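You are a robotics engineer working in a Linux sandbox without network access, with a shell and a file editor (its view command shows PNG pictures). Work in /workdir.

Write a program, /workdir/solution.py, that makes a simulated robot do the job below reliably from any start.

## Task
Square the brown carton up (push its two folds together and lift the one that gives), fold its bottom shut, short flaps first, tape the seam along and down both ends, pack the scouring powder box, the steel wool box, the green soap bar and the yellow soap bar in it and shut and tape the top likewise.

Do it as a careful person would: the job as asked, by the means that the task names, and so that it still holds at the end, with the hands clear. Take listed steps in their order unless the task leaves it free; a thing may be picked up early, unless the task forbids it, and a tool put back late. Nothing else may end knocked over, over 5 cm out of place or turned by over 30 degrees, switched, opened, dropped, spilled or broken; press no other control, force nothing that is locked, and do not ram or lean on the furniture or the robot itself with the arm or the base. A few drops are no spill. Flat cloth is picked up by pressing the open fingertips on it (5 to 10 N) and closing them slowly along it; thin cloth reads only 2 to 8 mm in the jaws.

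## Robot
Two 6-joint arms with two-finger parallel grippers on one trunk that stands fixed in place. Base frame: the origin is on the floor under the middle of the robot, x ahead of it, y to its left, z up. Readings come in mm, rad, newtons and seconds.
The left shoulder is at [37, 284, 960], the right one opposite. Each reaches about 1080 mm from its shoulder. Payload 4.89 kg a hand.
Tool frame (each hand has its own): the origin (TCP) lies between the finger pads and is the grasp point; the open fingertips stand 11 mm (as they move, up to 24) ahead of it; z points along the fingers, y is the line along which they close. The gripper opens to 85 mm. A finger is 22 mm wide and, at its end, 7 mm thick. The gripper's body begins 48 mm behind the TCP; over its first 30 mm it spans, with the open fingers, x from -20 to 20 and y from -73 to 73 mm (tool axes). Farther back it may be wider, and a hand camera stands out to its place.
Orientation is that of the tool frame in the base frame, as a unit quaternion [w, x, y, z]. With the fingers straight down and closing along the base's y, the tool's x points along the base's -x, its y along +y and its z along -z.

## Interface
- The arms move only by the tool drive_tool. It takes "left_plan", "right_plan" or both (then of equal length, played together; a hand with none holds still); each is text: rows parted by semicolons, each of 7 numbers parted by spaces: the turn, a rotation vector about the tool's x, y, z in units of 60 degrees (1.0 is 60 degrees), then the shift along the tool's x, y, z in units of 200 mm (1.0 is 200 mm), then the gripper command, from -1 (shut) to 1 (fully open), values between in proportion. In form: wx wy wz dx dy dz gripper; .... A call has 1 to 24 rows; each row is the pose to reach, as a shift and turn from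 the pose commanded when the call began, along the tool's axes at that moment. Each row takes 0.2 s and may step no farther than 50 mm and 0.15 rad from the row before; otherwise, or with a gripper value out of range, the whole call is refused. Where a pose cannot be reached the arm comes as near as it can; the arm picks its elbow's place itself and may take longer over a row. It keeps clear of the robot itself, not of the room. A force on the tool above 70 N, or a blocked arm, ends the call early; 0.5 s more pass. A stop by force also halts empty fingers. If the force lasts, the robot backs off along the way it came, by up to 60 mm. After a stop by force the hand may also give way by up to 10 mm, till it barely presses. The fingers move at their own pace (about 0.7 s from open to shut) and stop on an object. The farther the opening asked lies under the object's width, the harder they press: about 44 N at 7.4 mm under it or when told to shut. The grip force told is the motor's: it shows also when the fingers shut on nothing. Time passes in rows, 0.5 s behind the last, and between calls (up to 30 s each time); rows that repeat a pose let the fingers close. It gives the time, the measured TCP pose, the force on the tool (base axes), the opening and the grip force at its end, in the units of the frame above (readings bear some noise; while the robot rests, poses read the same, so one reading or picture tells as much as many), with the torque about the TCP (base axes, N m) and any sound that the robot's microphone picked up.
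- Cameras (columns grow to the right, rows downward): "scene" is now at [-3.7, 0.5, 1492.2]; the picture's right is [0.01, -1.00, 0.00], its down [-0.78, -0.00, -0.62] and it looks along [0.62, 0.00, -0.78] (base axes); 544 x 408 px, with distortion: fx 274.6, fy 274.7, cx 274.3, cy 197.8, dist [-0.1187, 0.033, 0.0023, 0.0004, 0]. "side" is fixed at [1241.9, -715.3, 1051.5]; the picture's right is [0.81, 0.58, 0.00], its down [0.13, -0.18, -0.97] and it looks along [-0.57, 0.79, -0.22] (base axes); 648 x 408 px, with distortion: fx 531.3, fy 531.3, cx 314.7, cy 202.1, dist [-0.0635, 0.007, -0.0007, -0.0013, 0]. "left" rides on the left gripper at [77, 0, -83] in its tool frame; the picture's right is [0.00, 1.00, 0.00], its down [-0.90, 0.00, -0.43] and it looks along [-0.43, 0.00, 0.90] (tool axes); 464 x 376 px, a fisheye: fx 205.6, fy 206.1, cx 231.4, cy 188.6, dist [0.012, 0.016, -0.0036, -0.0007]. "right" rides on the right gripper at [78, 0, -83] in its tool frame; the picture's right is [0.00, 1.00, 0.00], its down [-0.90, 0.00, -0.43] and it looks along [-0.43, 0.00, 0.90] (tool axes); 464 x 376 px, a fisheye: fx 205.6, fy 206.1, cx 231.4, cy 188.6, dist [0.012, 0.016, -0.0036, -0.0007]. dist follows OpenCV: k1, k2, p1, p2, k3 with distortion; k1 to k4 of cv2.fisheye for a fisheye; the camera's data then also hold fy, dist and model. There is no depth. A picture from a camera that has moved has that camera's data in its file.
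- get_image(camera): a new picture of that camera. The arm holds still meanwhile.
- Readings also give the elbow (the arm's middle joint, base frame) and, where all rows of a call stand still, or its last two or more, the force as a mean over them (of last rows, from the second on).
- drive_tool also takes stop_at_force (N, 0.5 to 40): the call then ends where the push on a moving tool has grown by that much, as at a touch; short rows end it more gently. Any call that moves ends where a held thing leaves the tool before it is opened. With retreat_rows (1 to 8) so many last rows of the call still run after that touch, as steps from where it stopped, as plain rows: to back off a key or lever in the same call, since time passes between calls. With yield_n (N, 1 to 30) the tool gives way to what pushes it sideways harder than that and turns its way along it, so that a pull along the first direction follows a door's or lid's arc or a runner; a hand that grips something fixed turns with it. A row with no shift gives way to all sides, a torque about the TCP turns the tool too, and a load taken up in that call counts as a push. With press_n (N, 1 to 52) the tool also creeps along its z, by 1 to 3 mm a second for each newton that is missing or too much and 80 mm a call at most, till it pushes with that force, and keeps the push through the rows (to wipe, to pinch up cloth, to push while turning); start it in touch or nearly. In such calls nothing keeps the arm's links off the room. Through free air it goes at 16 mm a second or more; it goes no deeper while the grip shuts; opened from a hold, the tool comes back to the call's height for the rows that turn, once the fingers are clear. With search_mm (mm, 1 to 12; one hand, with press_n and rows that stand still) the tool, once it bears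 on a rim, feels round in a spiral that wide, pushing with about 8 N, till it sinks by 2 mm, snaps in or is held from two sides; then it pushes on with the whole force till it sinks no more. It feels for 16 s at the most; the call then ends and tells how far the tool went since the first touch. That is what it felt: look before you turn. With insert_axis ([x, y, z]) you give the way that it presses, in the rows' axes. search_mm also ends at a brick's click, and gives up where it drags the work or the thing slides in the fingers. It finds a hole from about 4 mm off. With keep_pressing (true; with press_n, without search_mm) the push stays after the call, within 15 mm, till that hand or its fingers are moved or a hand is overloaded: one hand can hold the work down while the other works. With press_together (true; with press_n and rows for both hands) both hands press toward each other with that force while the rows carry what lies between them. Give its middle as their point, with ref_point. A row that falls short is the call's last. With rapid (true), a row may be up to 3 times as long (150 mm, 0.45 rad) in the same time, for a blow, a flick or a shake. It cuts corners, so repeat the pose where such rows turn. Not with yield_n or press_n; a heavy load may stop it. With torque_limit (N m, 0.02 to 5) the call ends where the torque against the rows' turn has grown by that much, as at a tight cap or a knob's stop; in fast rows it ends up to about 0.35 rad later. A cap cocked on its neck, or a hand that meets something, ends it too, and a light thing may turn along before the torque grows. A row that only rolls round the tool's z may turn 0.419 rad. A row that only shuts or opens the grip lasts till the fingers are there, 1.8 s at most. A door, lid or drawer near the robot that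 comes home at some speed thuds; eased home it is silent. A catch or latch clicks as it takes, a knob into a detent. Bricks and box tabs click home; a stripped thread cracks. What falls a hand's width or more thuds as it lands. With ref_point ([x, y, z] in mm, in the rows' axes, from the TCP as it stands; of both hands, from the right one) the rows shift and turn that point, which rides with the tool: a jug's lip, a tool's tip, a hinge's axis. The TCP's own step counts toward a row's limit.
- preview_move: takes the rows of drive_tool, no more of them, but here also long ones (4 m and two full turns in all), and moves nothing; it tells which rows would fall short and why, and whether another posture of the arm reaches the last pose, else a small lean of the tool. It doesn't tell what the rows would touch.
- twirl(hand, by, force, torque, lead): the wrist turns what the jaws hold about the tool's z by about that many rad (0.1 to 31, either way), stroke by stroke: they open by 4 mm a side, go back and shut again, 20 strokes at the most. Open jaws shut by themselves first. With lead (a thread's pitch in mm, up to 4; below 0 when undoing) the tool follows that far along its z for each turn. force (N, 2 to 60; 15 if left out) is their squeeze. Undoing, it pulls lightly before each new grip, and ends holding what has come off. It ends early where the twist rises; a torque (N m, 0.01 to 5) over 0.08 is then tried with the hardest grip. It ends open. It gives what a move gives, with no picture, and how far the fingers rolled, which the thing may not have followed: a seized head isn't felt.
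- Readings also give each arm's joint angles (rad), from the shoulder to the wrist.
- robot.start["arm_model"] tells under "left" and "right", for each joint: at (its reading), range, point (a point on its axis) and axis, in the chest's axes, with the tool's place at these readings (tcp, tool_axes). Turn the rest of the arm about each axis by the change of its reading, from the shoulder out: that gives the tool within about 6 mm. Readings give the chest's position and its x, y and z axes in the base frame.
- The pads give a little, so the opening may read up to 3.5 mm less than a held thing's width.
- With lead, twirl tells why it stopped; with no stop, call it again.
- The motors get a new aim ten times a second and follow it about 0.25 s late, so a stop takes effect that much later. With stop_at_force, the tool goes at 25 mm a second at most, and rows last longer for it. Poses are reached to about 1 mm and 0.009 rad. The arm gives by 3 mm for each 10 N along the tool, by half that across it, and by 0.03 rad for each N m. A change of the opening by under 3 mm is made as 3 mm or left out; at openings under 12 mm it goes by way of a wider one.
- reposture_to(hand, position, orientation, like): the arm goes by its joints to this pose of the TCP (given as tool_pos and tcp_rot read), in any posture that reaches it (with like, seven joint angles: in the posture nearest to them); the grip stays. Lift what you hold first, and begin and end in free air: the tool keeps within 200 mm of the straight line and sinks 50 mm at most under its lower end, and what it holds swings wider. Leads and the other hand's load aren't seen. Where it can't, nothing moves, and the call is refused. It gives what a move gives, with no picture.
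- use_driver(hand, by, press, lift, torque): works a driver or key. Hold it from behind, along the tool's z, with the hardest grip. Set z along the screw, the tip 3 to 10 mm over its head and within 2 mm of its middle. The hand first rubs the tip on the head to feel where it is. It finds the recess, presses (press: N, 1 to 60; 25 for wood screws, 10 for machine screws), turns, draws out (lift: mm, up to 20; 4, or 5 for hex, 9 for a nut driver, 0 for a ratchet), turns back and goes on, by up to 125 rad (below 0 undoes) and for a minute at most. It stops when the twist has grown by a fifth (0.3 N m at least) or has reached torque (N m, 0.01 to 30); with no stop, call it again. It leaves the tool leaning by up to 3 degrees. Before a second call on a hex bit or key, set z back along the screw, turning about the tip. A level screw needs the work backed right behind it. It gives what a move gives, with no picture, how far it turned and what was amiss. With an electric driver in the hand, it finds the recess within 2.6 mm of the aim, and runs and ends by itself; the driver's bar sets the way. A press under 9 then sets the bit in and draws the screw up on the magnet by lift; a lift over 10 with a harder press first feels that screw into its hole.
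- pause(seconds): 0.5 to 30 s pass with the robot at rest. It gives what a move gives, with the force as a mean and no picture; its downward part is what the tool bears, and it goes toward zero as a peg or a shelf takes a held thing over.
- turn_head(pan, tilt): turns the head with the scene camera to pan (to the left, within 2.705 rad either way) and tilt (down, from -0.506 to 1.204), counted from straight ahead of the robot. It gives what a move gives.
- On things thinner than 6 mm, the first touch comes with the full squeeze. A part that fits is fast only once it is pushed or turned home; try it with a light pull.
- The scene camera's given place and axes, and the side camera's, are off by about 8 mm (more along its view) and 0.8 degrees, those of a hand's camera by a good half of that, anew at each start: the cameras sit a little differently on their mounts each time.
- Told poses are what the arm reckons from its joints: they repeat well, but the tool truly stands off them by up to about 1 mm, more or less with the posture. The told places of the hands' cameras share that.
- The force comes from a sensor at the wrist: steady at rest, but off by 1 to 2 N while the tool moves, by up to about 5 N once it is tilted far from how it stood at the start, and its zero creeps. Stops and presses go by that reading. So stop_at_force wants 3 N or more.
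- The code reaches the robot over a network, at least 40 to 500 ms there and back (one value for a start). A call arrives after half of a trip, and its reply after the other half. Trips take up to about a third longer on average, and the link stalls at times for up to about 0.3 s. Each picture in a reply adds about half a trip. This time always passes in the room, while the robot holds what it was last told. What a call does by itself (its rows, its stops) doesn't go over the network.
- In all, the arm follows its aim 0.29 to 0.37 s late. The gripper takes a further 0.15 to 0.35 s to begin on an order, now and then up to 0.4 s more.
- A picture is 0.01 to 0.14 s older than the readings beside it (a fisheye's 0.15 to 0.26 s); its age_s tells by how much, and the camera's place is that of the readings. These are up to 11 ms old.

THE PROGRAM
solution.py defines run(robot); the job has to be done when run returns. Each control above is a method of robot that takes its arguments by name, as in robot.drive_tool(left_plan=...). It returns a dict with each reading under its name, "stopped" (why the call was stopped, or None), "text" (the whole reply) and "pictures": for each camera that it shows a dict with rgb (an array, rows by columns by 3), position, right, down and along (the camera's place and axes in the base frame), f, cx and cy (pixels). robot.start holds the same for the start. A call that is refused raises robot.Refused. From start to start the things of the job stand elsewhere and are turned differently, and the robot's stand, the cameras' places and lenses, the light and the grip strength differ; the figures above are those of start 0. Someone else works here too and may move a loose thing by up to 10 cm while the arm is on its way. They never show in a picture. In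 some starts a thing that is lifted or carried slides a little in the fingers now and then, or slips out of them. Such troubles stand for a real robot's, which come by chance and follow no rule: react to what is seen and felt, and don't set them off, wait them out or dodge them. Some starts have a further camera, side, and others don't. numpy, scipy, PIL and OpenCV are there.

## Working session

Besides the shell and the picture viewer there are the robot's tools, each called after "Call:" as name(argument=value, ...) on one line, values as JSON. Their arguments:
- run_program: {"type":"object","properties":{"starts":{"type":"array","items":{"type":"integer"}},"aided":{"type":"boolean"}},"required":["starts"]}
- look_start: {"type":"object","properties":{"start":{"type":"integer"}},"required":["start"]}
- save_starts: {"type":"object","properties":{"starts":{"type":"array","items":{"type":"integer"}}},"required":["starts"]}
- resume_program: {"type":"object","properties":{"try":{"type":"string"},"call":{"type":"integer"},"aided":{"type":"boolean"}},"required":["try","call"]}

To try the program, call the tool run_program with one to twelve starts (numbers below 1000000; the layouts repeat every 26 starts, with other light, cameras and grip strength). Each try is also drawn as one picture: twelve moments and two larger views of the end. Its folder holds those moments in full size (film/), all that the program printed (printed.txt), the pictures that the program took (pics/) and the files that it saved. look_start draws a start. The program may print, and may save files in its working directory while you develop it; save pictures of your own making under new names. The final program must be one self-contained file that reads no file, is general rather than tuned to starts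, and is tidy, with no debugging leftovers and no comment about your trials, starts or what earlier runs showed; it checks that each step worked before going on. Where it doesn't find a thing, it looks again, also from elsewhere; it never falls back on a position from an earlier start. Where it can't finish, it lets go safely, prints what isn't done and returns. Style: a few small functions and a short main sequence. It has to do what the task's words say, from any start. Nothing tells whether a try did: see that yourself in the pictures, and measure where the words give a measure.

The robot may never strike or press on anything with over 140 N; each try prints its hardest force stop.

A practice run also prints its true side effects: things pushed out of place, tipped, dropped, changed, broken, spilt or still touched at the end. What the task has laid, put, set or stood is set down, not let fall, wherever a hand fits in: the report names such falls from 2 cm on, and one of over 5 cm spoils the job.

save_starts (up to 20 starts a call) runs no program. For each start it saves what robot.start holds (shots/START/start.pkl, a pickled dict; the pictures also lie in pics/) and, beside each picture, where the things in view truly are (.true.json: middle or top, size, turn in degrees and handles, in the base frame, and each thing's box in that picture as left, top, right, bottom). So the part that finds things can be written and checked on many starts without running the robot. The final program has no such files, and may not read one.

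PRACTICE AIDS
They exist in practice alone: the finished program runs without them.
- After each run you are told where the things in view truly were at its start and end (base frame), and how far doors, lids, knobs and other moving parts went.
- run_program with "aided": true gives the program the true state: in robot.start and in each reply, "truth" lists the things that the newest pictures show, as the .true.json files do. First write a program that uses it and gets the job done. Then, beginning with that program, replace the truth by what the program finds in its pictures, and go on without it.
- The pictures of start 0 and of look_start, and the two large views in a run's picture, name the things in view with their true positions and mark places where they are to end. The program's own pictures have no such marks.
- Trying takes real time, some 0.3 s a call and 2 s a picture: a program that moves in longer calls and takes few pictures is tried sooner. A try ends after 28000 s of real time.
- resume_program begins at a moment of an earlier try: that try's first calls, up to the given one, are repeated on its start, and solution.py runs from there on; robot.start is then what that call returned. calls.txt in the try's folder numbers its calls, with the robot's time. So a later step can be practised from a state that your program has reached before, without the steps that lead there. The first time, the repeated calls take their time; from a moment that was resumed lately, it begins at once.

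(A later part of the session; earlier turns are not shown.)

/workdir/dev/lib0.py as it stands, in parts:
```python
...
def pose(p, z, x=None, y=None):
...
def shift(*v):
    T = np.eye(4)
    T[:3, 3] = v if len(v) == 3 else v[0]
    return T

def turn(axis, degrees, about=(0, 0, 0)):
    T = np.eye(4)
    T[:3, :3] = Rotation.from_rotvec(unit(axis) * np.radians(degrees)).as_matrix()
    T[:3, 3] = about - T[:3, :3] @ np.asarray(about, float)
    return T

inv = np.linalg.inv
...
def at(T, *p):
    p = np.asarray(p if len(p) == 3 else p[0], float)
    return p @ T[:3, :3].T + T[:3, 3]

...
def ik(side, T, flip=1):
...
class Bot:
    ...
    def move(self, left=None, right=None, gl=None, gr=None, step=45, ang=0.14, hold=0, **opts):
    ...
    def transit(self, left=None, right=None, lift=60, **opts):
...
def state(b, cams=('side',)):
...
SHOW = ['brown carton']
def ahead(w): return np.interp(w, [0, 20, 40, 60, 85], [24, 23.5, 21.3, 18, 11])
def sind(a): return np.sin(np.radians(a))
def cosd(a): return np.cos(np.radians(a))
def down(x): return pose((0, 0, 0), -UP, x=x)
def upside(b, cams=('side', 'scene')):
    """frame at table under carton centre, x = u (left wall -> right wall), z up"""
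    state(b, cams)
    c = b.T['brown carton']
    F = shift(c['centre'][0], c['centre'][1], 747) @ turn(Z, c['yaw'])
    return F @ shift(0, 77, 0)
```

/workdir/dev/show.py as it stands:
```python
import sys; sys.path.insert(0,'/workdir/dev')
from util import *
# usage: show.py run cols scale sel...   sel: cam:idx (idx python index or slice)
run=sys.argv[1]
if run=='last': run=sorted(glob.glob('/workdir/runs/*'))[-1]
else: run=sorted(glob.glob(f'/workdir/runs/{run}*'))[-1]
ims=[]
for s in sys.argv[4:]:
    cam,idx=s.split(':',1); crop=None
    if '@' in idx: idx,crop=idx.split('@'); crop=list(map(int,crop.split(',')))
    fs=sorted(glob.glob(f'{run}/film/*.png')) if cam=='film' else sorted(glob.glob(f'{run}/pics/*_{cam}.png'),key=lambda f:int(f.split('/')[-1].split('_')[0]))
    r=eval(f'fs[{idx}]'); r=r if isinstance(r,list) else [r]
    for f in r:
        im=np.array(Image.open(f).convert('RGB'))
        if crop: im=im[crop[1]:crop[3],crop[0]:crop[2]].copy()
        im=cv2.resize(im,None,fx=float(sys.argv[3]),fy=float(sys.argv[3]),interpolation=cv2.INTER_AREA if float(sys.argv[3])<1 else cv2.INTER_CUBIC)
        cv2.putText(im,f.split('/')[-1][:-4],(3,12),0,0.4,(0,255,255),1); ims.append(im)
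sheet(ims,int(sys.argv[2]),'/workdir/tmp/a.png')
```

Call:
resume_program(try="023_start10", call=108, aided=true)

```text
start 10: the program crashed; ended at 205 s after 26 calls; force stops 0; side effects: none; picture: runs/024_start10/film.png
truly, at the start (base frame, mm): brown carton middle [706.0, -158.0, 749.0], turned -83.0 degrees; scouring powder box middle [884.0, 152.0, 770.0], turned -92.0 degrees; brown carton inside top [662.0, -164.0, 826.0], turned -83.0 degrees; steel wool box middle [882.0, 52.0, 769.0], turned -88.0 degrees; green soap bar middle [760.0, 154.0, 766.0], turned -89.0 degrees; yellow soap bar middle [758.0, 54.0, 766.0], turned -94.0 degrees; brown carton back bottom flap middle [636.0, -318.0, 758.0], turned to 0.0 degrees (shut 90.0, open 0.0); brown carton right bottom flap middle [644.0, -352.0, 752.0], turned to -0.0 degrees (shut 90.0, open 0.0); brown carton back wall middle [724.0, -307.0, 758.0], turned to 178.0 degrees (shut 90.0, open 0.0); brown carton front bottom flap middle [618.0, -169.0, 749.0], turned to 0.0 degrees (shut 90.0, open 0.0); brown carton left bottom flap middle [618.0, -134.0, 755.0], turned to 0.0 degrees (shut 90.0, open 0.0); brown carton back top flap middle [813.0, -296.0, 758.0], turned to 0.0 degrees (shut 90.0, open 0.0); brown carton left wall middle [702.0, -123.0, 755.0], turned to 2.0 degrees (shut 90.0, open 0.0); red tape gun middle [817.0, -515.0, 776.0], turned 3.0 degrees; brown carton left top flap middle [786.0, -113.0, 755.0], turned to 0.0 degrees (shut 90.0, open 0.0)
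truly, at the end (base frame, mm): brown carton middle [687.0, -247.0, 874.0], turned -43.0 degrees; scouring powder box middle [883.0, 165.0, 770.0], turned -93.0 degrees; brown carton inside top [739.0, -191.0, 918.0], turned -43.0 degrees; steel wool box middle [880.0, 66.0, 769.0], turned -89.0 degrees; green soap bar middle [759.0, 169.0, 766.0], turned -89.0 degrees; yellow soap bar middle [756.0, 69.0, 766.0], turned -94.0 degrees; brown carton left bottom flap middle [686.0, -142.0, 929.0], turned to 76.9 degrees (shut 90.0, open 0.0); brown carton front bottom flap middle [686.0, -247.0, 963.0], turned to -0.7 degrees (shut 90.0, open 0.0); brown carton back bottom flap middle [795.0, -137.0, 963.0], turned to -1.4 degrees (shut 90.0, open 0.0); brown carton left wall middle [659.0, -116.0, 874.0], turned to 88.4 degrees (shut 90.0, open 0.0); brown carton right bottom flap middle [795.0, -242.0, 926.0], turned to 81.4 degrees (shut 90.0, open 0.0); brown carton back wall middle [795.0, -138.0, 874.0], turned to 91.6 degrees (shut 90.0, open 0.0); brown carton right wall middle [822.0, -269.0, 874.0], turned to 88.4 degrees (shut 90.0, open 0.0); brown carton left top flap middle [660.0, -116.0, 789.0], turned to 1.2 degrees (shut 90.0, open 0.0); brown carton front top flap middle [687.0, -247.0, 785.0], turned to -0.2 degrees (shut 90.0, open 0.0); brown carton back top flap middle [794.0, -138.0, 785.0], turned to 1.4 degrees (shut 90.0, open 0.0)
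truly, parts that move: brown carton back bottom flap turns from 90 (shut) to 0 (open) degrees: 0 at the start, -3.3 to 0 on the way, -1.4 at the end; brown carton right bottom flap turns from 90 (shut) to 0 (open) degrees: -0 at the start, -0 to 146.7 on the way, 81.4 at the end; brown carton back wall turns from 90 (shut) to 0 (open) degrees: 178 at the start, 91.5 to 178 on the way, 91.6 at the end; brown carton front bottom flap turns from 90 (shut) to 0 (open) degrees: 0 at the start, -0.7 to 0 on the way, -0.7 at the end; brown carton left bottom flap turns from 90 (shut) to 0 (open) degrees: 0 at the start, -1.5 to 138.8 on the way, 76.9 at the end; brown carton back top flap turns from 90 (shut) to 0 (open) degrees: 0 at the start, -1.2 to 1.5 on the way, 1.4 at the end; brown carton left wall turns from 90 (shut) to 0 (open) degrees: 2 at the start, 2 to 88.5 on the way, 88.4 at the end; brown carton left top flap turns from 90 (shut) to 0 (open) degrees: 0 at the start, 0 to 1.4 on the way, 1.2 at the end
-1. ] w40.0  
   STATE carton [718.0, -237.0, 874.0] y-31.0 t90 babo=-1.5 bato=0.1 bawa=92.6 lebo=0.1 leto=1.4 lewa=87.4 ribo=92.2 rito=-0.1 riwa=87.4
t=179.5 n=2 | l p[ 664. -118.  980.] err[ 0.   0.2 -1.4] 0.003 F[ 2.7  1.1 -0.9] w30.0  
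t=181.5 n=5 | l p[ 690.  -79. 1033.] err[ 0.3  0.5 -1.2] 0.003 F[ 2.4  0.6 -0.9] w30.0 | r p[ 798. -395. 1039.] err[ 0.4 -0.1  0.2] 0.005 F[-0.1  0.4 -0.2] w40.0  
   STATE carton [694.0, -259.0, 874.0] y-43.0 t90 babo=-1.4 bawa=91.5 frbo=-0.7 lebo=-1.5 leto=1.4 lewa=88.5 ribo=81.7 rito=-0.1 riwa=88.5
t=187.8 n=20 | l p[ 665. -126. 1023.] err[ 0.5  0.3 -0.6] 0.008 F[ 0.2  0.6 -1.2] w40.0  
t=189.6 n=4 | l p[ 665. -126. 1018.] err[0.4 0.  6.2] 0.007 F[ 0.   0.1 13.5] w40.7  
   STATE carton [694.0, -259.0, 874.0] y-43.0 t90 babo=-1.4 bawa=91.5 frbo=-0.7 frto=0.8 lebo=-1.0 leto=1.4 lewa=88.5 ribo=81.7 riwa=88.5
t=192.1 n=4 | l p[ 679. -140. 1016.] err[-0.1  0.1  6.3] 0.006 F[-0.2 -0.3 11.3] w40.7  
   STATE carton [694.0, -259.0, 874.0] y-43.0 t90 babo=-1.4 bato=0.1 bawa=91.5 frbo=-0.7 frto=0.6 lebo=13.7 leto=1.4 lewa=88.5 ribo=81.7 riwa=88.5
t=194.8 n=5 | l p[ 697. -156. 1002.] err[ 0.4 -0.5  3.5] 0.006 F[-0.1 -1.2  5.9] w40.3  
   STATE carton [692.0, -256.0, 877.0] y-43.0 t90 babo=-1.4 bato=0.8 bawa=91.5 frbo=-0.7 lebo=40.3 leto=1.4 lewa=88.5 ribo=81.7 riwa=88.5
t=198.2 n=9 | l p[ 708. -166.  887.] err[ 0.2  0.7 -0.5] 0.002 F[ 1.2 -0.6  1.1] w40.0  
   STATE carton [691.0, -253.0, 874.0] y-44.0 t90 babo=-1.4 bato=1.5 bawa=91.5 frbo=-0.7 frto=-0.2 lebo=138.7 leto=1.2 lewa=88.5 ribo=81.4 riwa=88.5
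t=202.0 n=7 | l p[ 693. -152. 1007.] err[ 0.5 -0.1 -1. ] 0.002 F[ 0.6  0.  -1.5] w40.0  
   STATE carton [687.0, -247.0, 874.0] y-43.0 t90 babo=-1.4 bato=1.4 bawa=91.6 frbo=-0.7 frto=-0.2 lebo=76.9 leto=1.2 lewa=88.4 ribo=81.4 riwa=88.4
   STATE carton [687.0, -247.0, 874.0] y-43.0 t90 babo=-1.4 bato=1.4 bawa=91.6 frbo=-0.7 frto=-0.2 lebo=76.9 leto=1.2 lewa=88.4 ribo=81.4 riwa=88.4
Traceback (most recent call last):
  File "solution.py", line 215, in run
    b.transit(left=edge(90, 0, -6), lift=40)
    ~~~~~~~~~^^^^^^^^^^^^^^^^^^^^^^^^^^^^^^^
  File "solution.py", line 162, in transit
    assert qa is not None and qb is not None, 'unreachable'
           ^^^^^^^^^^^^^^^^^^^^^^^^^^^^^^^^^
AssertionError: unreachable
```

```bash
cd /workdir && cat > dev/e9.py <<'EOF'
def run(robot):
    b = Bot(robot)
    G = upside(b, ('side', 'scene'))
    def tip(a, x, z, w=40): return G @ turn(Z, a) @ shift(x, 0, z) @ down(X) @ shift(0, 0, -ahead(w))
    def edge(a, th, pre):
        d, h = (112, 173) if a % 180 == 0 else (77, 177)
        r = np.interp(th, [0, 60, 90, 140], [76, 76, 72, 72])
        return tip(a, d - r * sind(th) - np.interp(th, [90, 120], [0, 8]), h + r * cosd(th) + 2 * sind(th) - pre)
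    b.move(left=[shift(0,0,40) @ b.aim['left'], shift(-100,250,40) @ b.aim['left']])
    b.transit(right=edge(-90, 0, -6), lift=40)
    b.move(right=edge(-90, 0, 6), step=4, hold=1); state(b)
    b.move(right=[edge(-90, t, 6) for t in (5, 10, 15)], hold=1); state(b, ('side','scene'))
    b.move(right=[edge(-90, t, 6) for t in (20, 25, 30, 35)], hold=1); state(b, ('side','scene'))
    b.move(right=[edge(-90, t, 4) for t in np.linspace(45, 90, 5)], hold=1); state(b, ('side','scene'))
    b.move(right=[edge(-90, t, -5) for t in np.linspace(80, 20, 5)], hold=1); state(b, ('side','scene'))
    b.move(right=[edge(-90, t, 4) for t in np.linspace(45, 100, 5)], hold=1); state(b, ('side','scene'))
    b.move(right=[edge(-90, t, -5) for t in np.linspace(80, 20, 5)], hold=1); state(b, ('side','scene'))
EOF
cat dev/lib0.py dev/e9.py > solution.py; tail -1 runs/024_start10/calls.txt
```

```text
134 204.2 s get_image
```

Call:
resume_program(try="024_start10", call=134, aided=true)

```text
start 10: the program ran to its end; ended at 238 s after 24 calls; force stops 1, the hardest at 83 N; side effects: none; picture: runs/025_start10/film.png
truly, at the start (base frame, mm): brown carton middle [706.0, -158.0, 749.0], turned -83.0 degrees; scouring powder box middle [884.0, 152.0, 770.0], turned -92.0 degrees; brown carton inside top [662.0, -164.0, 826.0], turned -83.0 degrees; steel wool box middle [882.0, 52.0, 769.0], turned -88.0 degrees; green soap bar middle [760.0, 154.0, 766.0], turned -89.0 degrees; yellow soap bar middle [758.0, 54.0, 766.0], turned -94.0 degrees; brown carton back bottom flap middle [636.0, -318.0, 758.0], turned to 0.0 degrees (shut 90.0, open 0.0); brown carton right bottom flap middle [644.0, -352.0, 752.0], turned to -0.0 degrees (shut 90.0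, open 0.0); brown carton back wall middle [724.0, -307.0, 758.0], turned to 178.0 degrees (shut 90.0, open 0.0); brown carton front bottom flap middle [618.0, -169.0, 749.0], turned to 0.0 degrees (shut 90.0, open 0.0); brown carton left bottom flap middle [618.0, -134.0, 755.0], turned to 0.0 degrees (shut 90.0, open 0.0); brown carton back top flap middle [813.0, -296.0, 758.0], turned to 0.0 degrees (shut 90.0, open 0.0); brown carton left wall middle [702.0, -123.0, 755.0], turned to 2.0 degrees (shut 90.0, open 0.0); red tape gun middle [817.0, -515.0, 776.0], turned 3.0 degrees; brown carton left top flap middle [786.0, -113.0, 755.0], turned to 0.0 degrees (shut 90.0, open 0.0)
truly, at the end (base frame, mm): brown carton middle [745.0, -181.0, 873.0], turned -43.0 degrees; scouring powder box middle [883.0, 165.0, 770.0], turned -93.0 degrees; brown carton inside top [797.0, -125.0, 918.0], turned -43.0 degrees; steel wool box middle [880.0, 66.0, 769.0], turned -89.0 degrees; green soap bar middle [759.0, 169.0, 766.0], turned -89.0 degrees; yellow soap bar middle [756.0, 69.0, 766.0], turned -94.0 degrees; brown carton front bottom flap middle [747.0, -178.0, 962.0], turned to 5.0 degrees (shut 90.0, open 0.0); brown carton left bottom flap middle [743.0, -74.0, 929.0], turned to 76.8 degrees (shut 90.0, open 0.0); brown carton right bottom flap middle [852.0, -175.0, 926.0], turned to 81.6 degrees (shut 90.0, open 0.0); brown carton back bottom flap middle [852.0, -69.0, 962.0], turned to -1.3 degrees (shut 90.0, open 0.0); brown carton right wall middle [880.0, -201.0, 873.0], turned to 89.4 degrees (shut 90.0, open 0.0); brown carton left wall middle [716.0, -49.0, 873.0], turned to 89.4 degrees (shut 90.0, open 0.0); brown carton front top flap middle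 [742.0, -184.0, 785.0], turned to -6.8 degrees (shut 90.0, open 0.0); brown carton back wall middle [851.0, -69.0, 873.0], turned to 90.6 degrees (shut 90.0, open 0.0); brown carton right top flap middle [880.0, -202.0, 788.0], turned to -0.1 degrees (shut 90.0, open 0.0); brown carton left top flap middle [717.0, -49.0, 788.0], turned to 0.9 degrees (shut 90.0, open 0.0)
truly, parts that move: brown carton back bottom flap turns from 90 (shut) to 0 (open) degrees: 0 at the start, -1.5 to 0 on the way, -1.3 at the end; brown carton right bottom flap turns from 90 (shut) to 0 (open) degrees: -0 at the start, -0 to 146.7 on the way, 81.6 at the end; brown carton back wall turns from 90 (shut) to 0 (open) degrees: 178 at the start, 89.5 to 178 on the way, 90.6 at the end; brown carton front bottom flap turns from 90 (shut) to 0 (open) degrees: 0 at the start, -0.7 to 16.1 on the way, 5 at the end; brown carton left bottom flap turns from 90 (shut) to 0 (open) degrees: 0 at the start, -1.5 to 138.8 on the way, 76.8 at the end; brown carton back top flap turns from 90 (shut) to 0 (open) degrees: 0 at the start, 0 to 1.5 on the way, 1.4 at the end; brown carton left wall turns from 90 (shut) to 0 (open) degrees: 2 at the start, 2 to 90.5 on the way, 89.4 at the end; brown carton left top flap turns from 90 (shut) to 0 (open) degrees: 0 at the start, -0.5 to 1.4 on the way, 0.9 at the end
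   STATE carton [687.0, -247.0, 874.0] y-43.0 t90 babo=-1.4 bato=1.4 bawa=91.6 frbo=-0.7 frto=-0.2 lebo=76.9 leto=1.2 lewa=88.4 ribo=81.4 riwa=88.4
t=209.1 n=7 | l p[ 593.   97. 1048.] err[-0.2 -0.5  0.6] 0.003 F[-0.2 -0.3 -1.3] w40.0  
t=214.2 n=20 | r p[ 687. -247. 1027.] err[ 0.3  0.4 -0.3] 0.006 F[ 0.1  0.4 -0.4] w40.0  
t=216.1 n=4 | r p[ 688. -246. 1022.] err[0.6 0.5 6.5] 0.007 F[-0.9  0.6 14.1] w40.7  
   STATE carton [687.0, -247.0, 874.0] y-43.0 t90 babo=-1.4 bawa=91.6 frbo=-0.3 frto=-0.2 lebo=76.9 leto=1.2 lewa=88.4 ribo=81.4 rito=-0.1 riwa=88.4
t=218.7 n=4 | r p[ 700. -233. 1020.] err[-0.2 -0.2  7.3] 0.007 F[-2.9 -0.6 14.9] w40.7  
   STATE carton [690.0, -244.0, 874.0] y-43.0 t90 babo=-1.4 bawa=90.4 frbo=11.0 frto=-3.0 lebo=77.2 leto=1.2 lewa=89.6 ribo=81.4 rito=-0.1 riwa=89.6
t=222.0 n=5 | r p[ 717. -215. 1016.] err[ 0.4  0.  13.3] 0.010 F[-3.6 -1.2 25.6] w42.5  
   STATE carton [702.0, -231.0, 871.0] y-43.0 t90 babo=-1.4 bawa=89.5 frbo=16.1 frto=-17.0 lebo=77.9 leto=1.2 lewa=90.5 ribo=81.7 rito=-0.1 riwa=90.5
t=225.0 n=6 | r p[ 733. -202. 1015.] err[-3.3 -7.6 71.4] 0.036 F[-0.6  0.   9.6] w44.4 stopped in row 5 (right hand): the force on the tool passed its limit at 83 N (the readings are from after the stop); the commanded pose is now the measured one {'stops so far': '1, the hardest at 83 N'}
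   STATE carton [715.0, -216.0, 873.0] y-44.0 t90 babo=-1.4 bawa=89.7 frbo=14.8 frto=-11.1 lebo=77.8 leto=-0.5 lewa=90.3 ribo=81.7 rito=1.3 riwa=90.3
t=229.5 n=7 | r p[ 705. -228. 1017.] err[-0.1 -0.5 -5.1] 0.011 F[ 0.4  0.7 -0.3] w40.3  {'stops so far': '1, the hardest at 83 N'}
   STATE carton [720.0, -207.0, 873.0] y-44.0 t90 babo=-1.4 bawa=90.2 frbo=4.1 frto=-6.7 lebo=76.9 leto=0.9 lewa=89.8 ribo=81.6 rito=-0.1 riwa=89.8
t=232.9 n=6 | r p[ 737. -193.  926.] err[-0.5  0.3 -4.7] 0.011 F[-0.2 -0.2 -0.4] w40.3  {'stops so far': '1, the hardest at 83 N'}
   STATE carton [745.0, -181.0, 873.0] y-43.0 t90 babo=-1.3 bawa=90.6 frbo=5.0 frto=-6.8 lebo=76.8 leto=0.9 lewa=89.4 ribo=81.6 rito=-0.1 riwa=89.4
t=236.4 n=6 | r p[ 705. -228. 1017.] err[-0.  -0.1 -5.3] 0.011 F[ 0.4  0.5 -0.5] w40.3  {'stops so far': '1, the hardest at 83 N'}
   STATE carton [745.0, -181.0, 873.0] y-43.0 t90 babo=-1.3 bawa=90.6 frbo=5.0 frto=-6.8 lebo=76.8 leto=0.9 lewa=89.4 ribo=81.6 rito=-0.1 riwa=89.4
```

```bash
cd /workdir
cat > dev/e10.py <<'EOF'
def run(robot):
    b = Bot(robot)
    G = upside(b, ('side', 'scene'))
    def hold(z): return G @ shift(0, -25, z) @ down(-Y) @ shift(0, 0, -ahead(85))
    P = G @ shift(-97, 77, 177 + 55) @ turn(Y, -55) @ down(-X)
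    def fold(t): return G @ turn(X, t, (0, 77, 177)) @ inv(G) @ P
    b.move(left=[shift(0,0,40) @ b.aim['left'], shift(0,0,70) @ P @ shift(0,0,-80), P @ shift(0,0,-60)], gl=30)
    b.transit(right=hold(265), gr=85, lift=20)
    b.move(right=hold(174), left=P, step=20); state(b)
    b.move(gl=0, hold=2)
    b.move(left=[fold(t) for t in np.linspace(5, 30, 5)], hold=1); state(b)
    b.move(left=[fold(t) for t in np.linspace(35, 55, 4)], hold=1); state(b, ('side', 'scene', 'left', 'right'))
    b.move(left=fold(35))
    b.move(gl=25, hold=1)
    b.move(left=b.aim['left'] @ shift(0,0,-55)); state(b)
    def press(th, s, lean, pre=0, r=50, u=0):
        return G @ turn(Z, 0 if s > 0 else 180) @ shift(u * s, 77 - r * sind(th) + 2 * cosd(th), 177 + r * cosd(th) + 2 * sind(th) - pre) @ turn(X, -lean) @ down(Y) @ shift(0, 0, -ahead(40) - 11 * sind(lean))
    def lp(th, pre=0, r=50):
        return G @ shift(-90, 77 - r * sind(th) + 12 * cosd(th), 177 + r * cosd(th) + 2 * sind(th) - pre) @ turn(Y, -45) @ down(-X) @ shift(-11, 0, -ahead(0))
    b.move(left=[shift(G[:3,1]*35) @ b.aim['left'], lp(15)], gl=0)
    b.move(left=[lp(t) for t in np.linspace(25, 90, 6)], hold=1); state(b)
    b.move(left=lp(90, 5), hold=1); state(b, ('side', 'scene'))
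    b.move(right=hold(275))
    b.move(right=[shift(0,0,50) @ press(-25, -1, 0), press(-25, -1, 0)], gr=40)
    b.move(right=[press(t, -1, 0, r=60) for t in np.linspace(-20, 30, 6)], hold=1); state(b)
    b.move(right=[press(t, -1, 0, r=60) for t in np.linspace(40, 90, 6)], hold=1); state(b, ('side', 'scene', 'right'))
    b.move(right=[press(t, -1, 0, r=60) for t in np.linspace(80, 10, 6)], left=[lp(t) for t in np.linspace(80, 10, 6)], hold=1); state(b, ('side', 'scene', 'right'))
EOF
cat dev/lib0.py dev/e10.py > solution.py
```

```text
(no output)
```

Call:
resume_program(try="024_start10", call=134, aided=true)

```text
start 10: the program ran to its end; ended at 258 s after 37 calls; force stops 0; side effects: none; picture: runs/026_start10/film.png
truly, at the start (base frame, mm): brown carton middle [706.0, -158.0, 749.0], turned -83.0 degrees; scouring powder box middle [884.0, 152.0, 770.0], turned -92.0 degrees; brown carton inside top [662.0, -164.0, 826.0], turned -83.0 degrees; steel wool box middle [882.0, 52.0, 769.0], turned -88.0 degrees; green soap bar middle [760.0, 154.0, 766.0], turned -89.0 degrees; yellow soap bar middle [758.0, 54.0, 766.0], turned -94.0 degrees; brown carton back bottom flap middle [636.0, -318.0, 758.0], turned to 0.0 degrees (shut 90.0, open 0.0); brown carton right bottom flap middle [644.0, -352.0, 752.0], turned to -0.0 degrees (shut 90.0, open 0.0); brown carton back wall middle [724.0, -307.0, 758.0], turned to 178.0 degrees (shut 90.0, open 0.0); brown carton front bottom flap middle [618.0, -169.0, 749.0], turned to 0.0 degrees (shut 90.0, open 0.0); brown carton left bottom flap middle [618.0, -134.0, 755.0], turned to 0.0 degrees (shut 90.0, open 0.0); brown carton back top flap middle [813.0, -296.0, 758.0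], turned to 0.0 degrees (shut 90.0, open 0.0); brown carton left wall middle [702.0, -123.0, 755.0], turned to 2.0 degrees (shut 90.0, open 0.0); red tape gun middle [817.0, -515.0, 776.0], turned 3.0 degrees; brown carton left top flap middle [786.0, -113.0, 755.0], turned to 0.0 degrees (shut 90.0, open 0.0)
truly, at the end (base frame, mm): brown carton middle [765.0, -214.0, 874.0], turned -13.0 degrees; scouring powder box middle [883.0, 165.0, 770.0], turned -93.0 degrees; brown carton inside top [782.0, -139.0, 918.0], turned -13.0 degrees; steel wool box middle [880.0, 66.0, 769.0], turned -89.0 degrees; green soap bar middle [759.0, 169.0, 766.0], turned -89.0 degrees; yellow soap bar middle [756.0, 69.0, 766.0], turned -94.0 degrees; brown carton back bottom flap middle [799.0, -96.0, 947.0], turned to 53.1 degrees (shut 90.0, open 0.0); brown carton front bottom flap middle [768.0, -199.0, 959.0], turned to 23.6 degrees (shut 90.0, open 0.0); brown carton left bottom flap middle [713.0, -125.0, 922.0], turned to 88.1 degrees (shut 90.0, open 0.0); brown carton left wall middle [676.0, -115.0, 874.0], turned to 87.4 degrees (shut 90.0, open 0.0); brown carton back wall middle [806.0, -66.0, 874.0], turned to 92.6 degrees (shut 90.0, open 0.0); brown carton right bottom flap middle [858.0, -155.0, 921.0], turned to 88.8 degrees (shut 90.0, open 0.0); brown carton left top flap middle [677.0, -115.0, 789.0], turned to 1.2 degrees (shut 90.0, open 0.0); brown carton back top flap middle [806.0, -67.0, 785.0], turned to 1.8 degrees (shut 90.0, open 0.0); brown carton front top flap middle [765.0, -214.0, 785.0], turned to -0.0 degrees (shut 90.0, open 0.0); brown carton right wall middle [894.0, -165.0, 874.0], turned to 87.4 degrees (shut 90.0, open 0.0)
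truly, parts that move: brown carton back bottom flap turns from 90 (shut) to 0 (open) degrees: 0 at the start, -1.4 to 90.3 on the way, 53.1 at the end; brown carton right bottom flap turns from 90 (shut) to 0 (open) degrees: -0 at the start, -0 to 90.5 on the way, 88.8 at the end; brown carton back wall turns from 90 (shut) to 0 (open) degrees: 178 at the start, 91.5 to 178 on the way, 92.6 at the end; brown carton front bottom flap turns from 90 (shut) to 0 (open) degrees: 0 at the start, -0.7 to 46.5 on the way, 23.6 at the end; brown carton left bottom flap turns from 90 (shut) to 0 (open) degrees: 0 at the start, 0 to 90.8 on the way, 88.1 at the end; brown carton back top flap turns from 90 (shut) to 0 (open) degrees: 0 at the start, -1.5 to 5 on the way, 1.8 at the end; brown carton left wall turns from 90 (shut) to 0 (open) degrees: 2 at the start, 2 to 88.5 on the way, 87.4 at the end; brown carton left top flap turns from 90 (shut) to 0 (open) degrees: 0 at the start, 0 to 1.2 on the way, 1.2 at the end
0] y-43.0 t90 babo=28.7 bato=1.3 bawa=91.8 frbo=-0.7 frto=0.5 lebo=90.8 leto=1.2 lewa=88.2 ribo=90.4 riwa=88.2
t=223.8 n=5 | l p[ 690. -101.  956.] err[-0.9  0.4  0.8] 0.006 F[2.8 0.4 4.7] w3.7  
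   STATE carton [687.0, -246.0, 874.0] y-43.0 t90 babo=54.3 bato=1.2 bawa=91.9 frbo=-0.7 lebo=90.8 leto=1.2 lewa=88.1 ribo=90.5 riwa=88.1
t=228.1 n=3 | l p[699. -90. 969.] err[-0.5  1.   0.1] 0.002 F[ 2.3 -0.3  2.9] w3.7  
t=229.9 n=2 | l p[699. -90. 969.] err[-0.5  0.8  0.2] 0.007 F[ 1.5  0.4 -0.5] w24.8  
t=231.4 n=2 | l p[654. -73. 995.] err[-0.6  0.5  0.1] 0.007 F[ 2.1  0.6 -0.2] w24.8  
   STATE carton [687.0, -245.0, 874.0] y-43.0 t90 babo=28.3 bato=1.2 bawa=92.0 frbo=-0.7 frto=0.2 lebo=90.7 leto=1.2 lewa=88.0 ribo=90.4 riwa=88.0
t=234.4 n=6 | l p[718. -66. 998.] err[-0.3  1.7  0.8] 0.005 F[ 1.6  0.5 -0.6] w0.0  
t=236.8 n=7 | l p[ 685. -102.  954.] err[-0.4  0.9  3. ] 0.010 F[4.  2.4 5.3] w0.0  
   STATE carton [683.0, -249.0, 874.0] y-43.0 t90 babo=85.3 bato=-1.5 bawa=92.0 frbo=-0.7 frto=4.0 lebo=90.3 leto=1.2 lewa=88.0 ribo=90.0 riwa=88.0
t=238.9 n=2 | l p[ 685. -102.  950.] err[-0.6  0.9  4. ] 0.008 F[3.4 1.3 7.1] w0.0  
   STATE carton [683.0, -249.0, 874.0] y-43.0 t90 babo=90.3 bato=-1.5 bawa=92.0 frbo=-0.7 frto=4.0 lebo=90.3 leto=1.2 lewa=88.0 ribo=90.0 riwa=88.0
t=241.8 n=3 | r p[ 722. -208. 1033.] err[-0.6  0.5  0. ] 0.006 F[ 0.2  0.1 -0.5] w85.1  
t=243.7 n=4 | r p[ 671. -264.  989.] err[-0.6  0.1 -0.4] 0.006 F[0.3 0.3 0.1] w39.6  
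t=246.2 n=7 | r p[ 706. -227. 1000.] err[-0.4 -0.8  1.7] 0.006 F[-1.9 -4.3  3.2] w41.4  
   STATE carton [724.0, -239.0, 880.0] y-29.0 t90 babo=90.3 bato=5.0 bawa=92.6 frbo=16.3 frto=0.5 lebo=90.0 leto=1.2 lewa=87.4 ribo=90.0 riwa=87.4
t=250.0 n=7 | r p[ 730. -204.  956.] err[ 1.7 -1.2  8.2] 0.017 F[ 1.7 -3.6 15.9] w43.7  
   STATE carton [767.0, -221.0, 874.0] y-11.0 t90 babo=90.3 bato=3.0 bawa=92.6 frbo=46.5 frto=0.8 lebo=90.0 leto=1.2 lewa=87.4 ribo=90.0 riwa=87.4
t=253.4 n=7 | l p[696. -90. 978.] err[-25.9 -26.  -19.8] 0.005 F[ 1.5  1.  -0.4] w0.0 | r p[ 719. -212.  980.] err[ 26.3  28.9 -24.2] 0.002 F[0.2 0.3 0. ] w40.3 stopped in row 3 (right hand): the held thing left the tool; the commanded pose is now the measured one 
t=255.5 n=5 | l p[722. -65. 998.] err[ 0.3 -0.5  0.2] 0.003 F[ 1.7  0.3 -0.9] w0.0 | r p[ 693. -241. 1004.] err[ 0.3 -0.5 -0.2] 0.002 F[ 0.2  0.8 -0.1] w40.0  
   STATE carton [765.0, -214.0, 874.0] y-13.0 t90 babo=53.1 bato=1.8 bawa=92.6 frbo=23.6 lebo=88.1 leto=1.2 lewa=87.4 ribo=88.8 riwa=87.4
```

```bash
cd /workdir && python3 dev/show.py last 3 1 side:3@150,0,600,330 scene:1@120,20,520,350 left:0 side:-4@150,0,600,330 side:-1@150,0,600,330 right:0
```

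```text
(no output)
```

View /workdir/tmp/a.png

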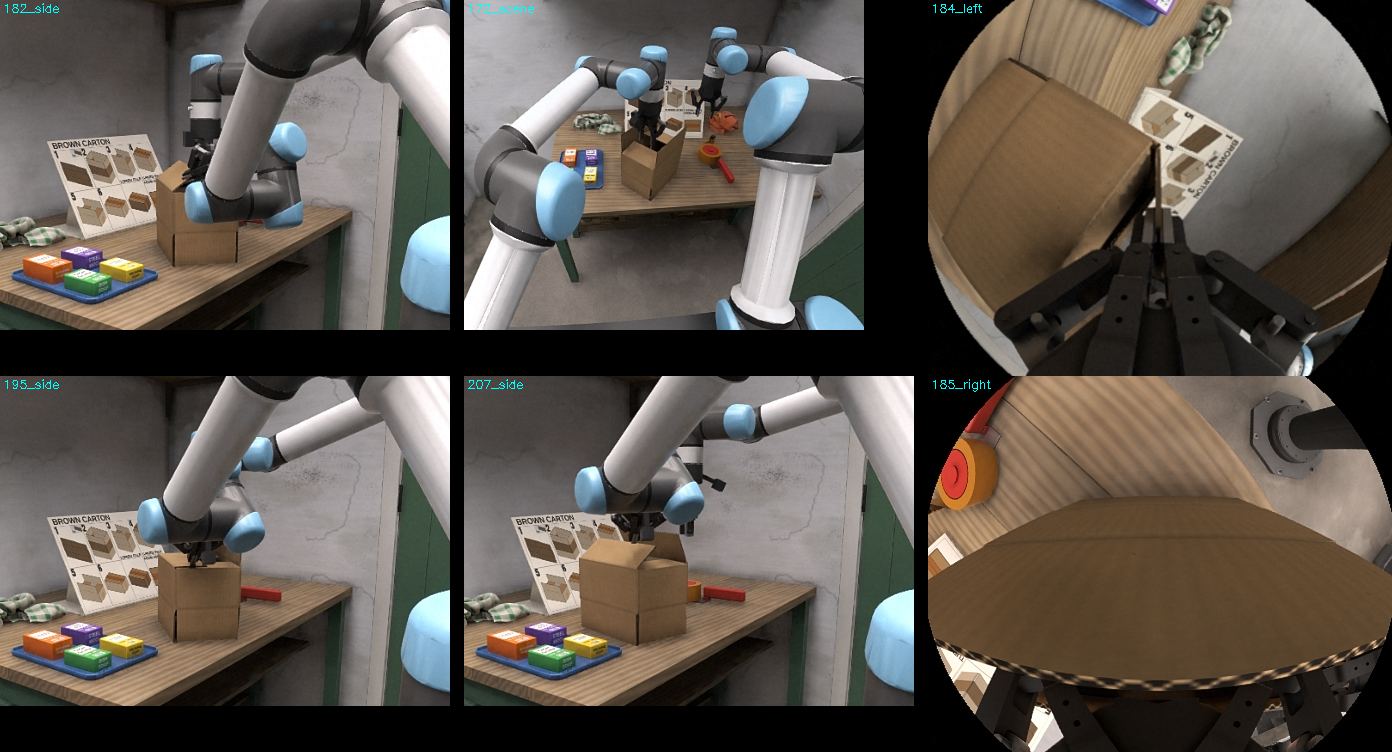

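```bash
cd /workdir
cat >> dev/lib0.py <<'EOF'
ROLLER = np.array([141.5, -50.5, 0])
def gun_at(G, u, z, beta):
    return G @ pose((u, 0, z), -Y, x=(cosd(beta), 0, -sind(beta))) @ shift(-ROLLER)
GRASP = shift(-42, -19, 0) @ turn(Y, -30) @ down(X)
EOF
cat > dev/e11.py <<'EOF'
def run(robot):
    b = Bot(robot)
    SHOW.append('red tape gun')
    G = upside(b, ('side', 'scene'))
    def tip(a, x, z, w=40): return G @ turn(Z, a) @ shift(x, 0, z) @ down(X) @ shift(0, 0, -ahead(w))
    def edge(a, th, pre):
        d, h = (112, 173) if a % 180 == 0 else (77, 177)
        r = np.interp(th, [0, 60, 90, 140], [76, 76, 60, 60])
        return tip(a, d - r * sind(th) - np.interp(th, [90, 120], [0, 8]), h + r * cosd(th) + 2 * sind(th) - pre)
    b.move(left=shift(0,100,80) @ b.aim['left'], right=[shift(0,0,35) @ b.aim['right'], edge(-90, 24, -6)])
    b.move(right=[edge(-90, t, 4) for t in np.linspace(24, 90, 8)], hold=1); state(b)
    b.move(right=[edge(-90, t, -5) for t in np.linspace(80, 20, 5)], hold=1)
    g = shift(817, -515, 776) @ turn(Z, 3)
    b.move(right=shift(0,-100,60) @ b.aim['right'])
    b.transit(right=g @ GRASP @ shift(0,0,-90), gr=55, lift=80)
    G = upside(b, ('side', 'scene', 'right'))
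    def strad(z): return G @ shift(-20, 0, z) @ turn(Y, -20) @ down(-X) @ shift(-11, 0, -ahead(80))
    b.transit(left=strad(245), gl=80, lift=20)
    b.move(left=strad(174), step=15, right=g @ GRASP, hold=1)
    b.move(gr=0, hold=2)
    b.move(right=shift(0,0,200) @ g @ GRASP, step=25)
    G = upside(b, ('side', 'scene', 'right'))
    for u, z, be in ((140,130,90),(126,191,90),(0,191,60),(-126,191,40),(-126,130,40)):
        print(ik('right', gun_at(G, u, z, be) @ GRASP))
    b.transit(right=gun_at(G, 140, 130, 90) @ shift(0,0,120) @ GRASP, lift=60)
    state(b, ('side', 'scene', 'right', 'left'))
EOF
cat dev/lib0.py dev/e11.py > solution.py; tail -1 runs/026_start10/calls.txt
cat > tmp/t.py <<'EOF'
exec(open('dev/lib0.py').read())
G=shift(782,-139,747)@turn(Z,-13)
for u, z, be in ((140,130,90),(126,191,90),(0,191,60),(-126,191,40),(-126,130,40)):
    print(ik('right', gun_at(G, u, z, be) @ GRASP))
print(ik('right', shift(817, -515, 776) @ turn(Z, 3)@GRASP))
EOF
python3 tmp/t.py
```

```text
171 257.1 s get_image
[-0.11  0.95  0.    0.74  1.88  0.53 -1.35]
[-0.11  0.88  0.    0.7   1.78  0.53 -1.34]
[-0.05  0.34  0.    1.8   2.88  0.63 -1.31]
[ 0.05  0.16  0.    2.33  3.57  0.76 -1.31]
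[ 0.05  0.33  0.    2.37  3.78  0.76 -1.31]
[-0.43  0.76  0.    1.81  3.04  1.34  2.72]
```

Call:
resume_program(try="026_start10", call=171, aided=true)

```text
start 10: the program ran to its end; ended at 305 s after 25 calls; force stops 0; side effects: carton back bottom is still touched; carton front bottom is still touched; tape gun is still touched; picture: runs/027_start10/film.png
truly, at the start (base frame, mm): brown carton middle [706.0, -158.0, 749.0], turned -83.0 degrees; scouring powder box middle [884.0, 152.0, 770.0], turned -92.0 degrees; brown carton inside top [662.0, -164.0, 826.0], turned -83.0 degrees; steel wool box middle [882.0, 52.0, 769.0], turned -88.0 degrees; green soap bar middle [760.0, 154.0, 766.0], turned -89.0 degrees; yellow soap bar middle [758.0, 54.0, 766.0], turned -94.0 degrees; brown carton back bottom flap middle [636.0, -318.0, 758.0], turned to 0.0 degrees (shut 90.0, open 0.0); brown carton right bottom flap middle [644.0, -352.0, 752.0], turned to -0.0 degrees (shut 90.0, open 0.0); brown carton back wall middle [724.0, -307.0, 758.0], turned to 178.0 degrees (shut 90.0, open 0.0); brown carton front bottom flap middle [618.0, -169.0, 749.0], turned to 0.0 degrees (shut 90.0, open 0.0); brown carton left bottom flap middle [618.0, -134.0, 755.0], turned to 0.0 degrees (shut 90.0, open 0.0); brown carton back top flap middle [813.0, -296.0, 758.0], turned to 0.0 degrees (shut 90.0, open 0.0); brown carton left wall middle [702.0, -123.0, 755.0], turned to 2.0 degrees (shut 90.0, open 0.0); red tape gun middle [817.0, -515.0, 776.0], turned 3.0 degrees; brown carton left top flap middle [786.0, -113.0, 755.0], turned to 0.0 degrees (shut 90.0, open 0.0)
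truly, at the end (base frame, mm): brown carton middle [762.0, -221.0, 874.0], turned -14.0 degrees; scouring powder box middle [883.0, 165.0, 770.0], turned -93.0 degrees; brown carton inside top [781.0, -146.0, 918.0], turned -14.0 degrees; steel wool box middle [880.0, 66.0, 769.0], turned -89.0 degrees; green soap bar middle [759.0, 169.0, 766.0], turned -89.0 degrees; yellow soap bar middle [756.0, 69.0, 766.0], turned -94.0 degrees; brown carton front bottom flap middle [771.0, -184.0, 928.0], turned to 84.5 degrees (shut 90.0, open 0.0); brown carton back bottom flap middle [796.0, -110.0, 927.0], turned to 85.6 degrees (shut 90.0, open 0.0); brown carton left bottom flap middle [712.0, -130.0, 921.0], turned to 89.5 degrees (shut 90.0, open 0.0); red tape gun middle [934.0, -308.0, 1017.0], turned 52.0 degrees; brown carton right bottom flap middle [855.0, -164.0, 921.0], turned to 89.6 degrees (shut 90.0, open 0.0); brown carton back wall middle [805.0, -73.0, 874.0], turned to 92.3 degrees (shut 90.0, open 0.0); brown carton left wall middle [675.0, -120.0, 874.0], turned to 87.7 degrees (shut 90.0, open 0.0); brown carton right wall middle [892.0, -175.0, 874.0], turned to 87.7 degrees (shut 90.0, open 0.0); brown carton front top flap middle [762.0, -220.0, 785.0], turned to 0.9 degrees (shut 90.0, open 0.0); brown carton back top flap middle [805.0, -74.0, 785.0], turned to 1.6 degrees (shut 90.0, open 0.0)
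truly, parts that move: brown carton back bottom flap turns from 90 (shut) to 0 (open) degrees: 0 at the start, -1.4 to 90.3 on the way, 85.6 at the end; brown carton right bottom flap turns from 90 (shut) to 0 (open) degrees: -0 at the start, -0 to 90.5 on the way, 89.6 at the end; brown carton back wall turns from 90 (shut) to 0 (open) degrees: 178 at the start, 91.5 to 178 on the way, 92.3 at the end; brown carton front bottom flap turns from 90 (shut) to 0 (open) degrees: 0 at the start, -0.7 to 90.3 on the way, 84.5 at the end; brown carton left bottom flap turns from 90 (shut) to 0 (open) degrees: 0 at the start, 0 to 90.8 on the way, 89.5 at the end; brown carton back top flap turns from 90 (shut) to 0 (open) degrees: 0 at the start, -1.5 to 5 on the way, 1.6 at the end; brown carton left wall turns from 90 (shut) to 0 (open) degrees: 2 at the start, 2 to 88.5 on the way, 87.7 at the end; brown carton left top flap turns from 90 (shut) to 0 (open) degrees: 0 at the start, 0 to 1.2 on the way, 1.2 at the end
   STATE carton [765.0, -214.0, 874.0] y-13.0 t90 babo=53.1 bato=1.8 bawa=92.6 frbo=23.6 lebo=88.1 leto=1.2 lewa=87.4 ribo=88.8 riwa=87.4
t=261.0 n=7 | l p[ 722.   36. 1079.] err[0.1 0.4 0.2] 0.003 F[ 2.8  0.6 -0.8] w0.0 | r p[ 771. -183. 1021.] err[-0.6  0.5 -0.1] 0.003 F[ 0.1  0.6 -0.2] w40.0  
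t=263.9 n=9 | r p[ 778. -154.  948.] err[-0.4  1.3  4.5] 0.006 F[0.3 2.5 8.1] w40.0  
   STATE carton [761.0, -231.0, 874.0] y-13.0 t90 babo=53.0 bawa=92.6 frbo=90.3 frto=5.0 lebo=90.0 leto=1.2 lewa=87.4 ribo=90.0 riwa=87.4
t=266.8 n=6 | r p[ 770. -188. 1023.] err[-0.5  0.3  0.3] 0.004 F[ 0.3  0.4 -0.3] w40.0  
t=268.4 n=3 | r p[ 770. -289. 1082.] err[-0.8 -0.7  0.1] 0.006 F[ 0.2  0.3 -0.4] w40.0  
t=274.3 n=24 | r p[ 797. -457. 1007.] err[ 0.1  0.2 -0.2] 0.006 F[0.1 0.8 0.1] w54.8  
t=278.6 n=16 | r p[ 732. -538.  853.] err[ 0.5  0.2 -0.8] 0.003 F[-0.6  0.4  0. ] w54.8  
   STATE carton [762.0, -221.0, 874.0] y-14.0 t90 babo=53.0 bato=1.6 bawa=92.3 frbo=47.5 frto=0.9 lebo=88.5 leto=1.2 lewa=87.7 ribo=88.7 pe gun [817.0, -515.0, 776.0] y3.0 t0
t=283.1 n=8 | l p[ 767. -143. 1008.] err[-0.2  0.   0.1] 0.006 F[-0.1  0.4 -1. ] w79.9  
t=286.2 n=7 | l p[ 767. -143.  943.] err[ 0.2 -0.3  6.6] 0.011 F[ 2.2 -0.5  8.9] w82.5 | r p[ 776. -536.  776.] err[ 0.2  0.5 -0.5] 0.003 F[-0.4  0.7 -0.9] w54.8  
t=288.5 n=3 | r p[ 776. -535.  776.] err[-0.1  1.   0.3] 0.004 F[0.2 0.5 1.6] w21.8  
t=291.2 n=8 | r p[ 775. -536.  975.] err[-1.   0.6 -0.9] 0.003 F[-0.1  0.7 -4.7] w21.8  
   STATE carton [762.0, -221.0, 874.0] y-14.0 t90 babo=85.4 bato=1.4 bawa=92.3 frbo=83.7 frto=1.1 lebo=89.5 leto=1.2 lewa=87.7 ribo=89.6 riwa=87.7 pe gun [817.0, -516.0, 975.0] y3.0 t0
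[-0.13  0.93  0.    0.78  1.91  0.54 -1.34]
[-0.12  0.86  0.    0.74  1.81  0.54 -1.33]
[-0.06  0.33  0.    1.81  2.89  0.63 -1.3 ]
[ 0.05  0.15  0.    2.34  3.58  0.77 -1.3 ]
[ 0.05  0.32  0.    2.38  3.79  0.77 -1.3 ]
t=298.9 n=24 | r p[ 878. -390. 1073.] err[ 0.1  0.1 -0.1] 0.006 F[ 0.   0.1 -3.9] w21.8  
t=302.8 n=14 | r p[ 918. -304. 1061.] err[-0.5 -0.2  0.8] 0.009 F[-0.9 -0.1 -3.4] w21.8  
   STATE carton [762.0, -221.0, 874.0] y-14.0 t90 babo=85.6 bato=1.6 bawa=92.3 frbo=84.5 frto=0.9 lebo=89.5 leto=1.2 lewa=87.7 ribo=89.6 riwa=87.7 pe gun [934.0, -308.0, 1017.0] y51.0 t91
```

```bash
cd /workdir && python3 dev/show.py last 3 1 side:-1@150,0,600,330 scene:-1@120,20,520,350 left:-1 right:-1 right:-2 right:0
```

```text
(no output)
```

View /workdir/tmp/a.png

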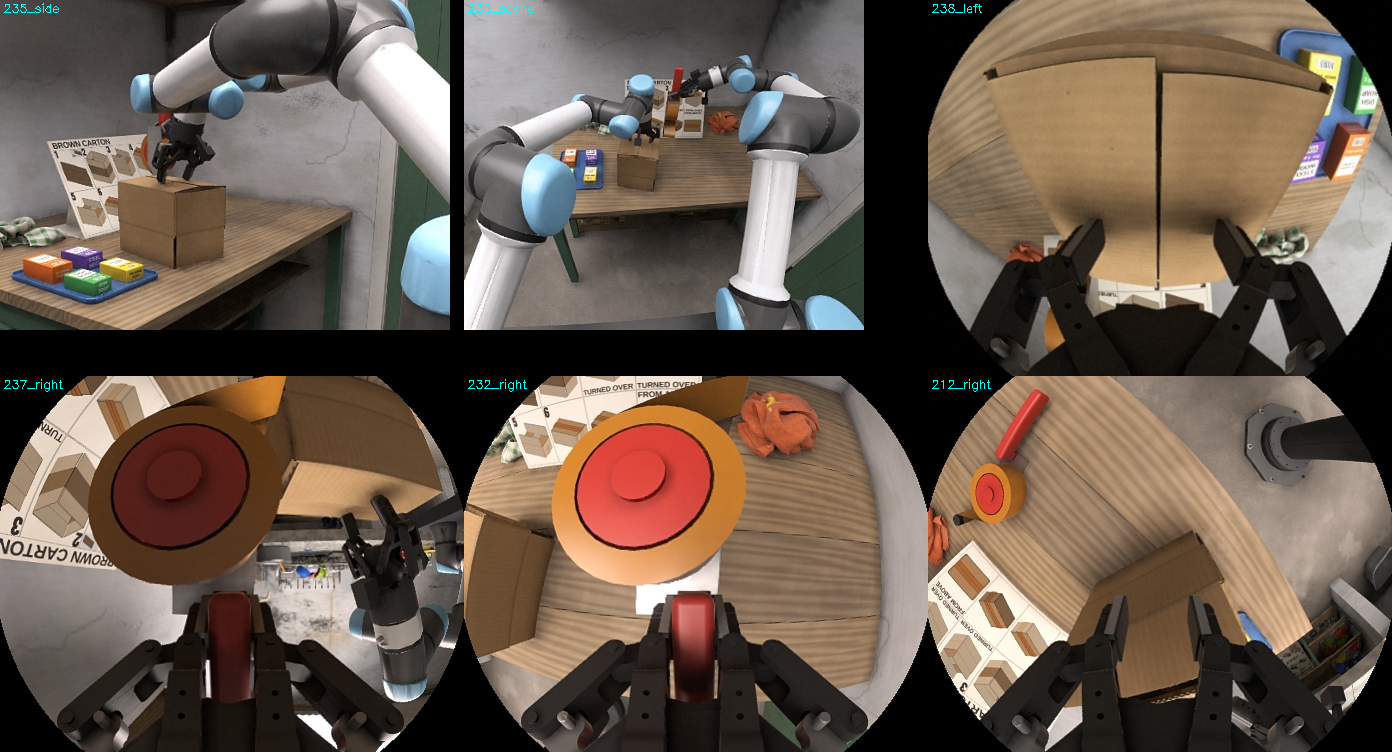

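```bash
cd /workdir && cat > dev/e12.py <<'EOF'
def run(robot):
    b = Bot(robot)
    b.grip['left'] = 80
    SHOW.append('red tape gun')
    G = upside(b, ('side',))
    b.move(left=shift(0,0,-8) @ b.aim['left'], right=gun_at(G, 140, 130, 90) @ GRASP, hold=1)
    state(b, ('side', 'right'))
    b.move(right=gun_at(G, 116, 130, 90) @ GRASP, step=3, stop_at_force=3)
    u0 = at(inv(G) @ b.aim['right'] @ inv(GRASP), ROLLER)[0]; print('u0', u0)
    b.move(right=gun_at(G, u0 - 6, 130, 90) @ GRASP, hold=2)
    state(b, ('side', 'right'))
    b.move(right=gun_at(G, u0 - 6, 170, 90) @ GRASP, step=8, hold=1)
    state(b, ('side', 'right'))
    b.move(right=[gun_at(G, u0 - 12 + 7 * cosd(a), 179 + 9 * sind(a), 90) @ GRASP for a in (0, 30, 60, 90)] + [gun_at(G, 90, 186, 85) @ GRASP], step=8, hold=1)
    state(b, ('side', 'right', 'left', 'scene'))
    print(b.reply['text'])
EOF
cat dev/lib0.py dev/e12.py > solution.py; tail -1 runs/027_start10/calls.txt
```

```text
196 305.1 s get_image
```

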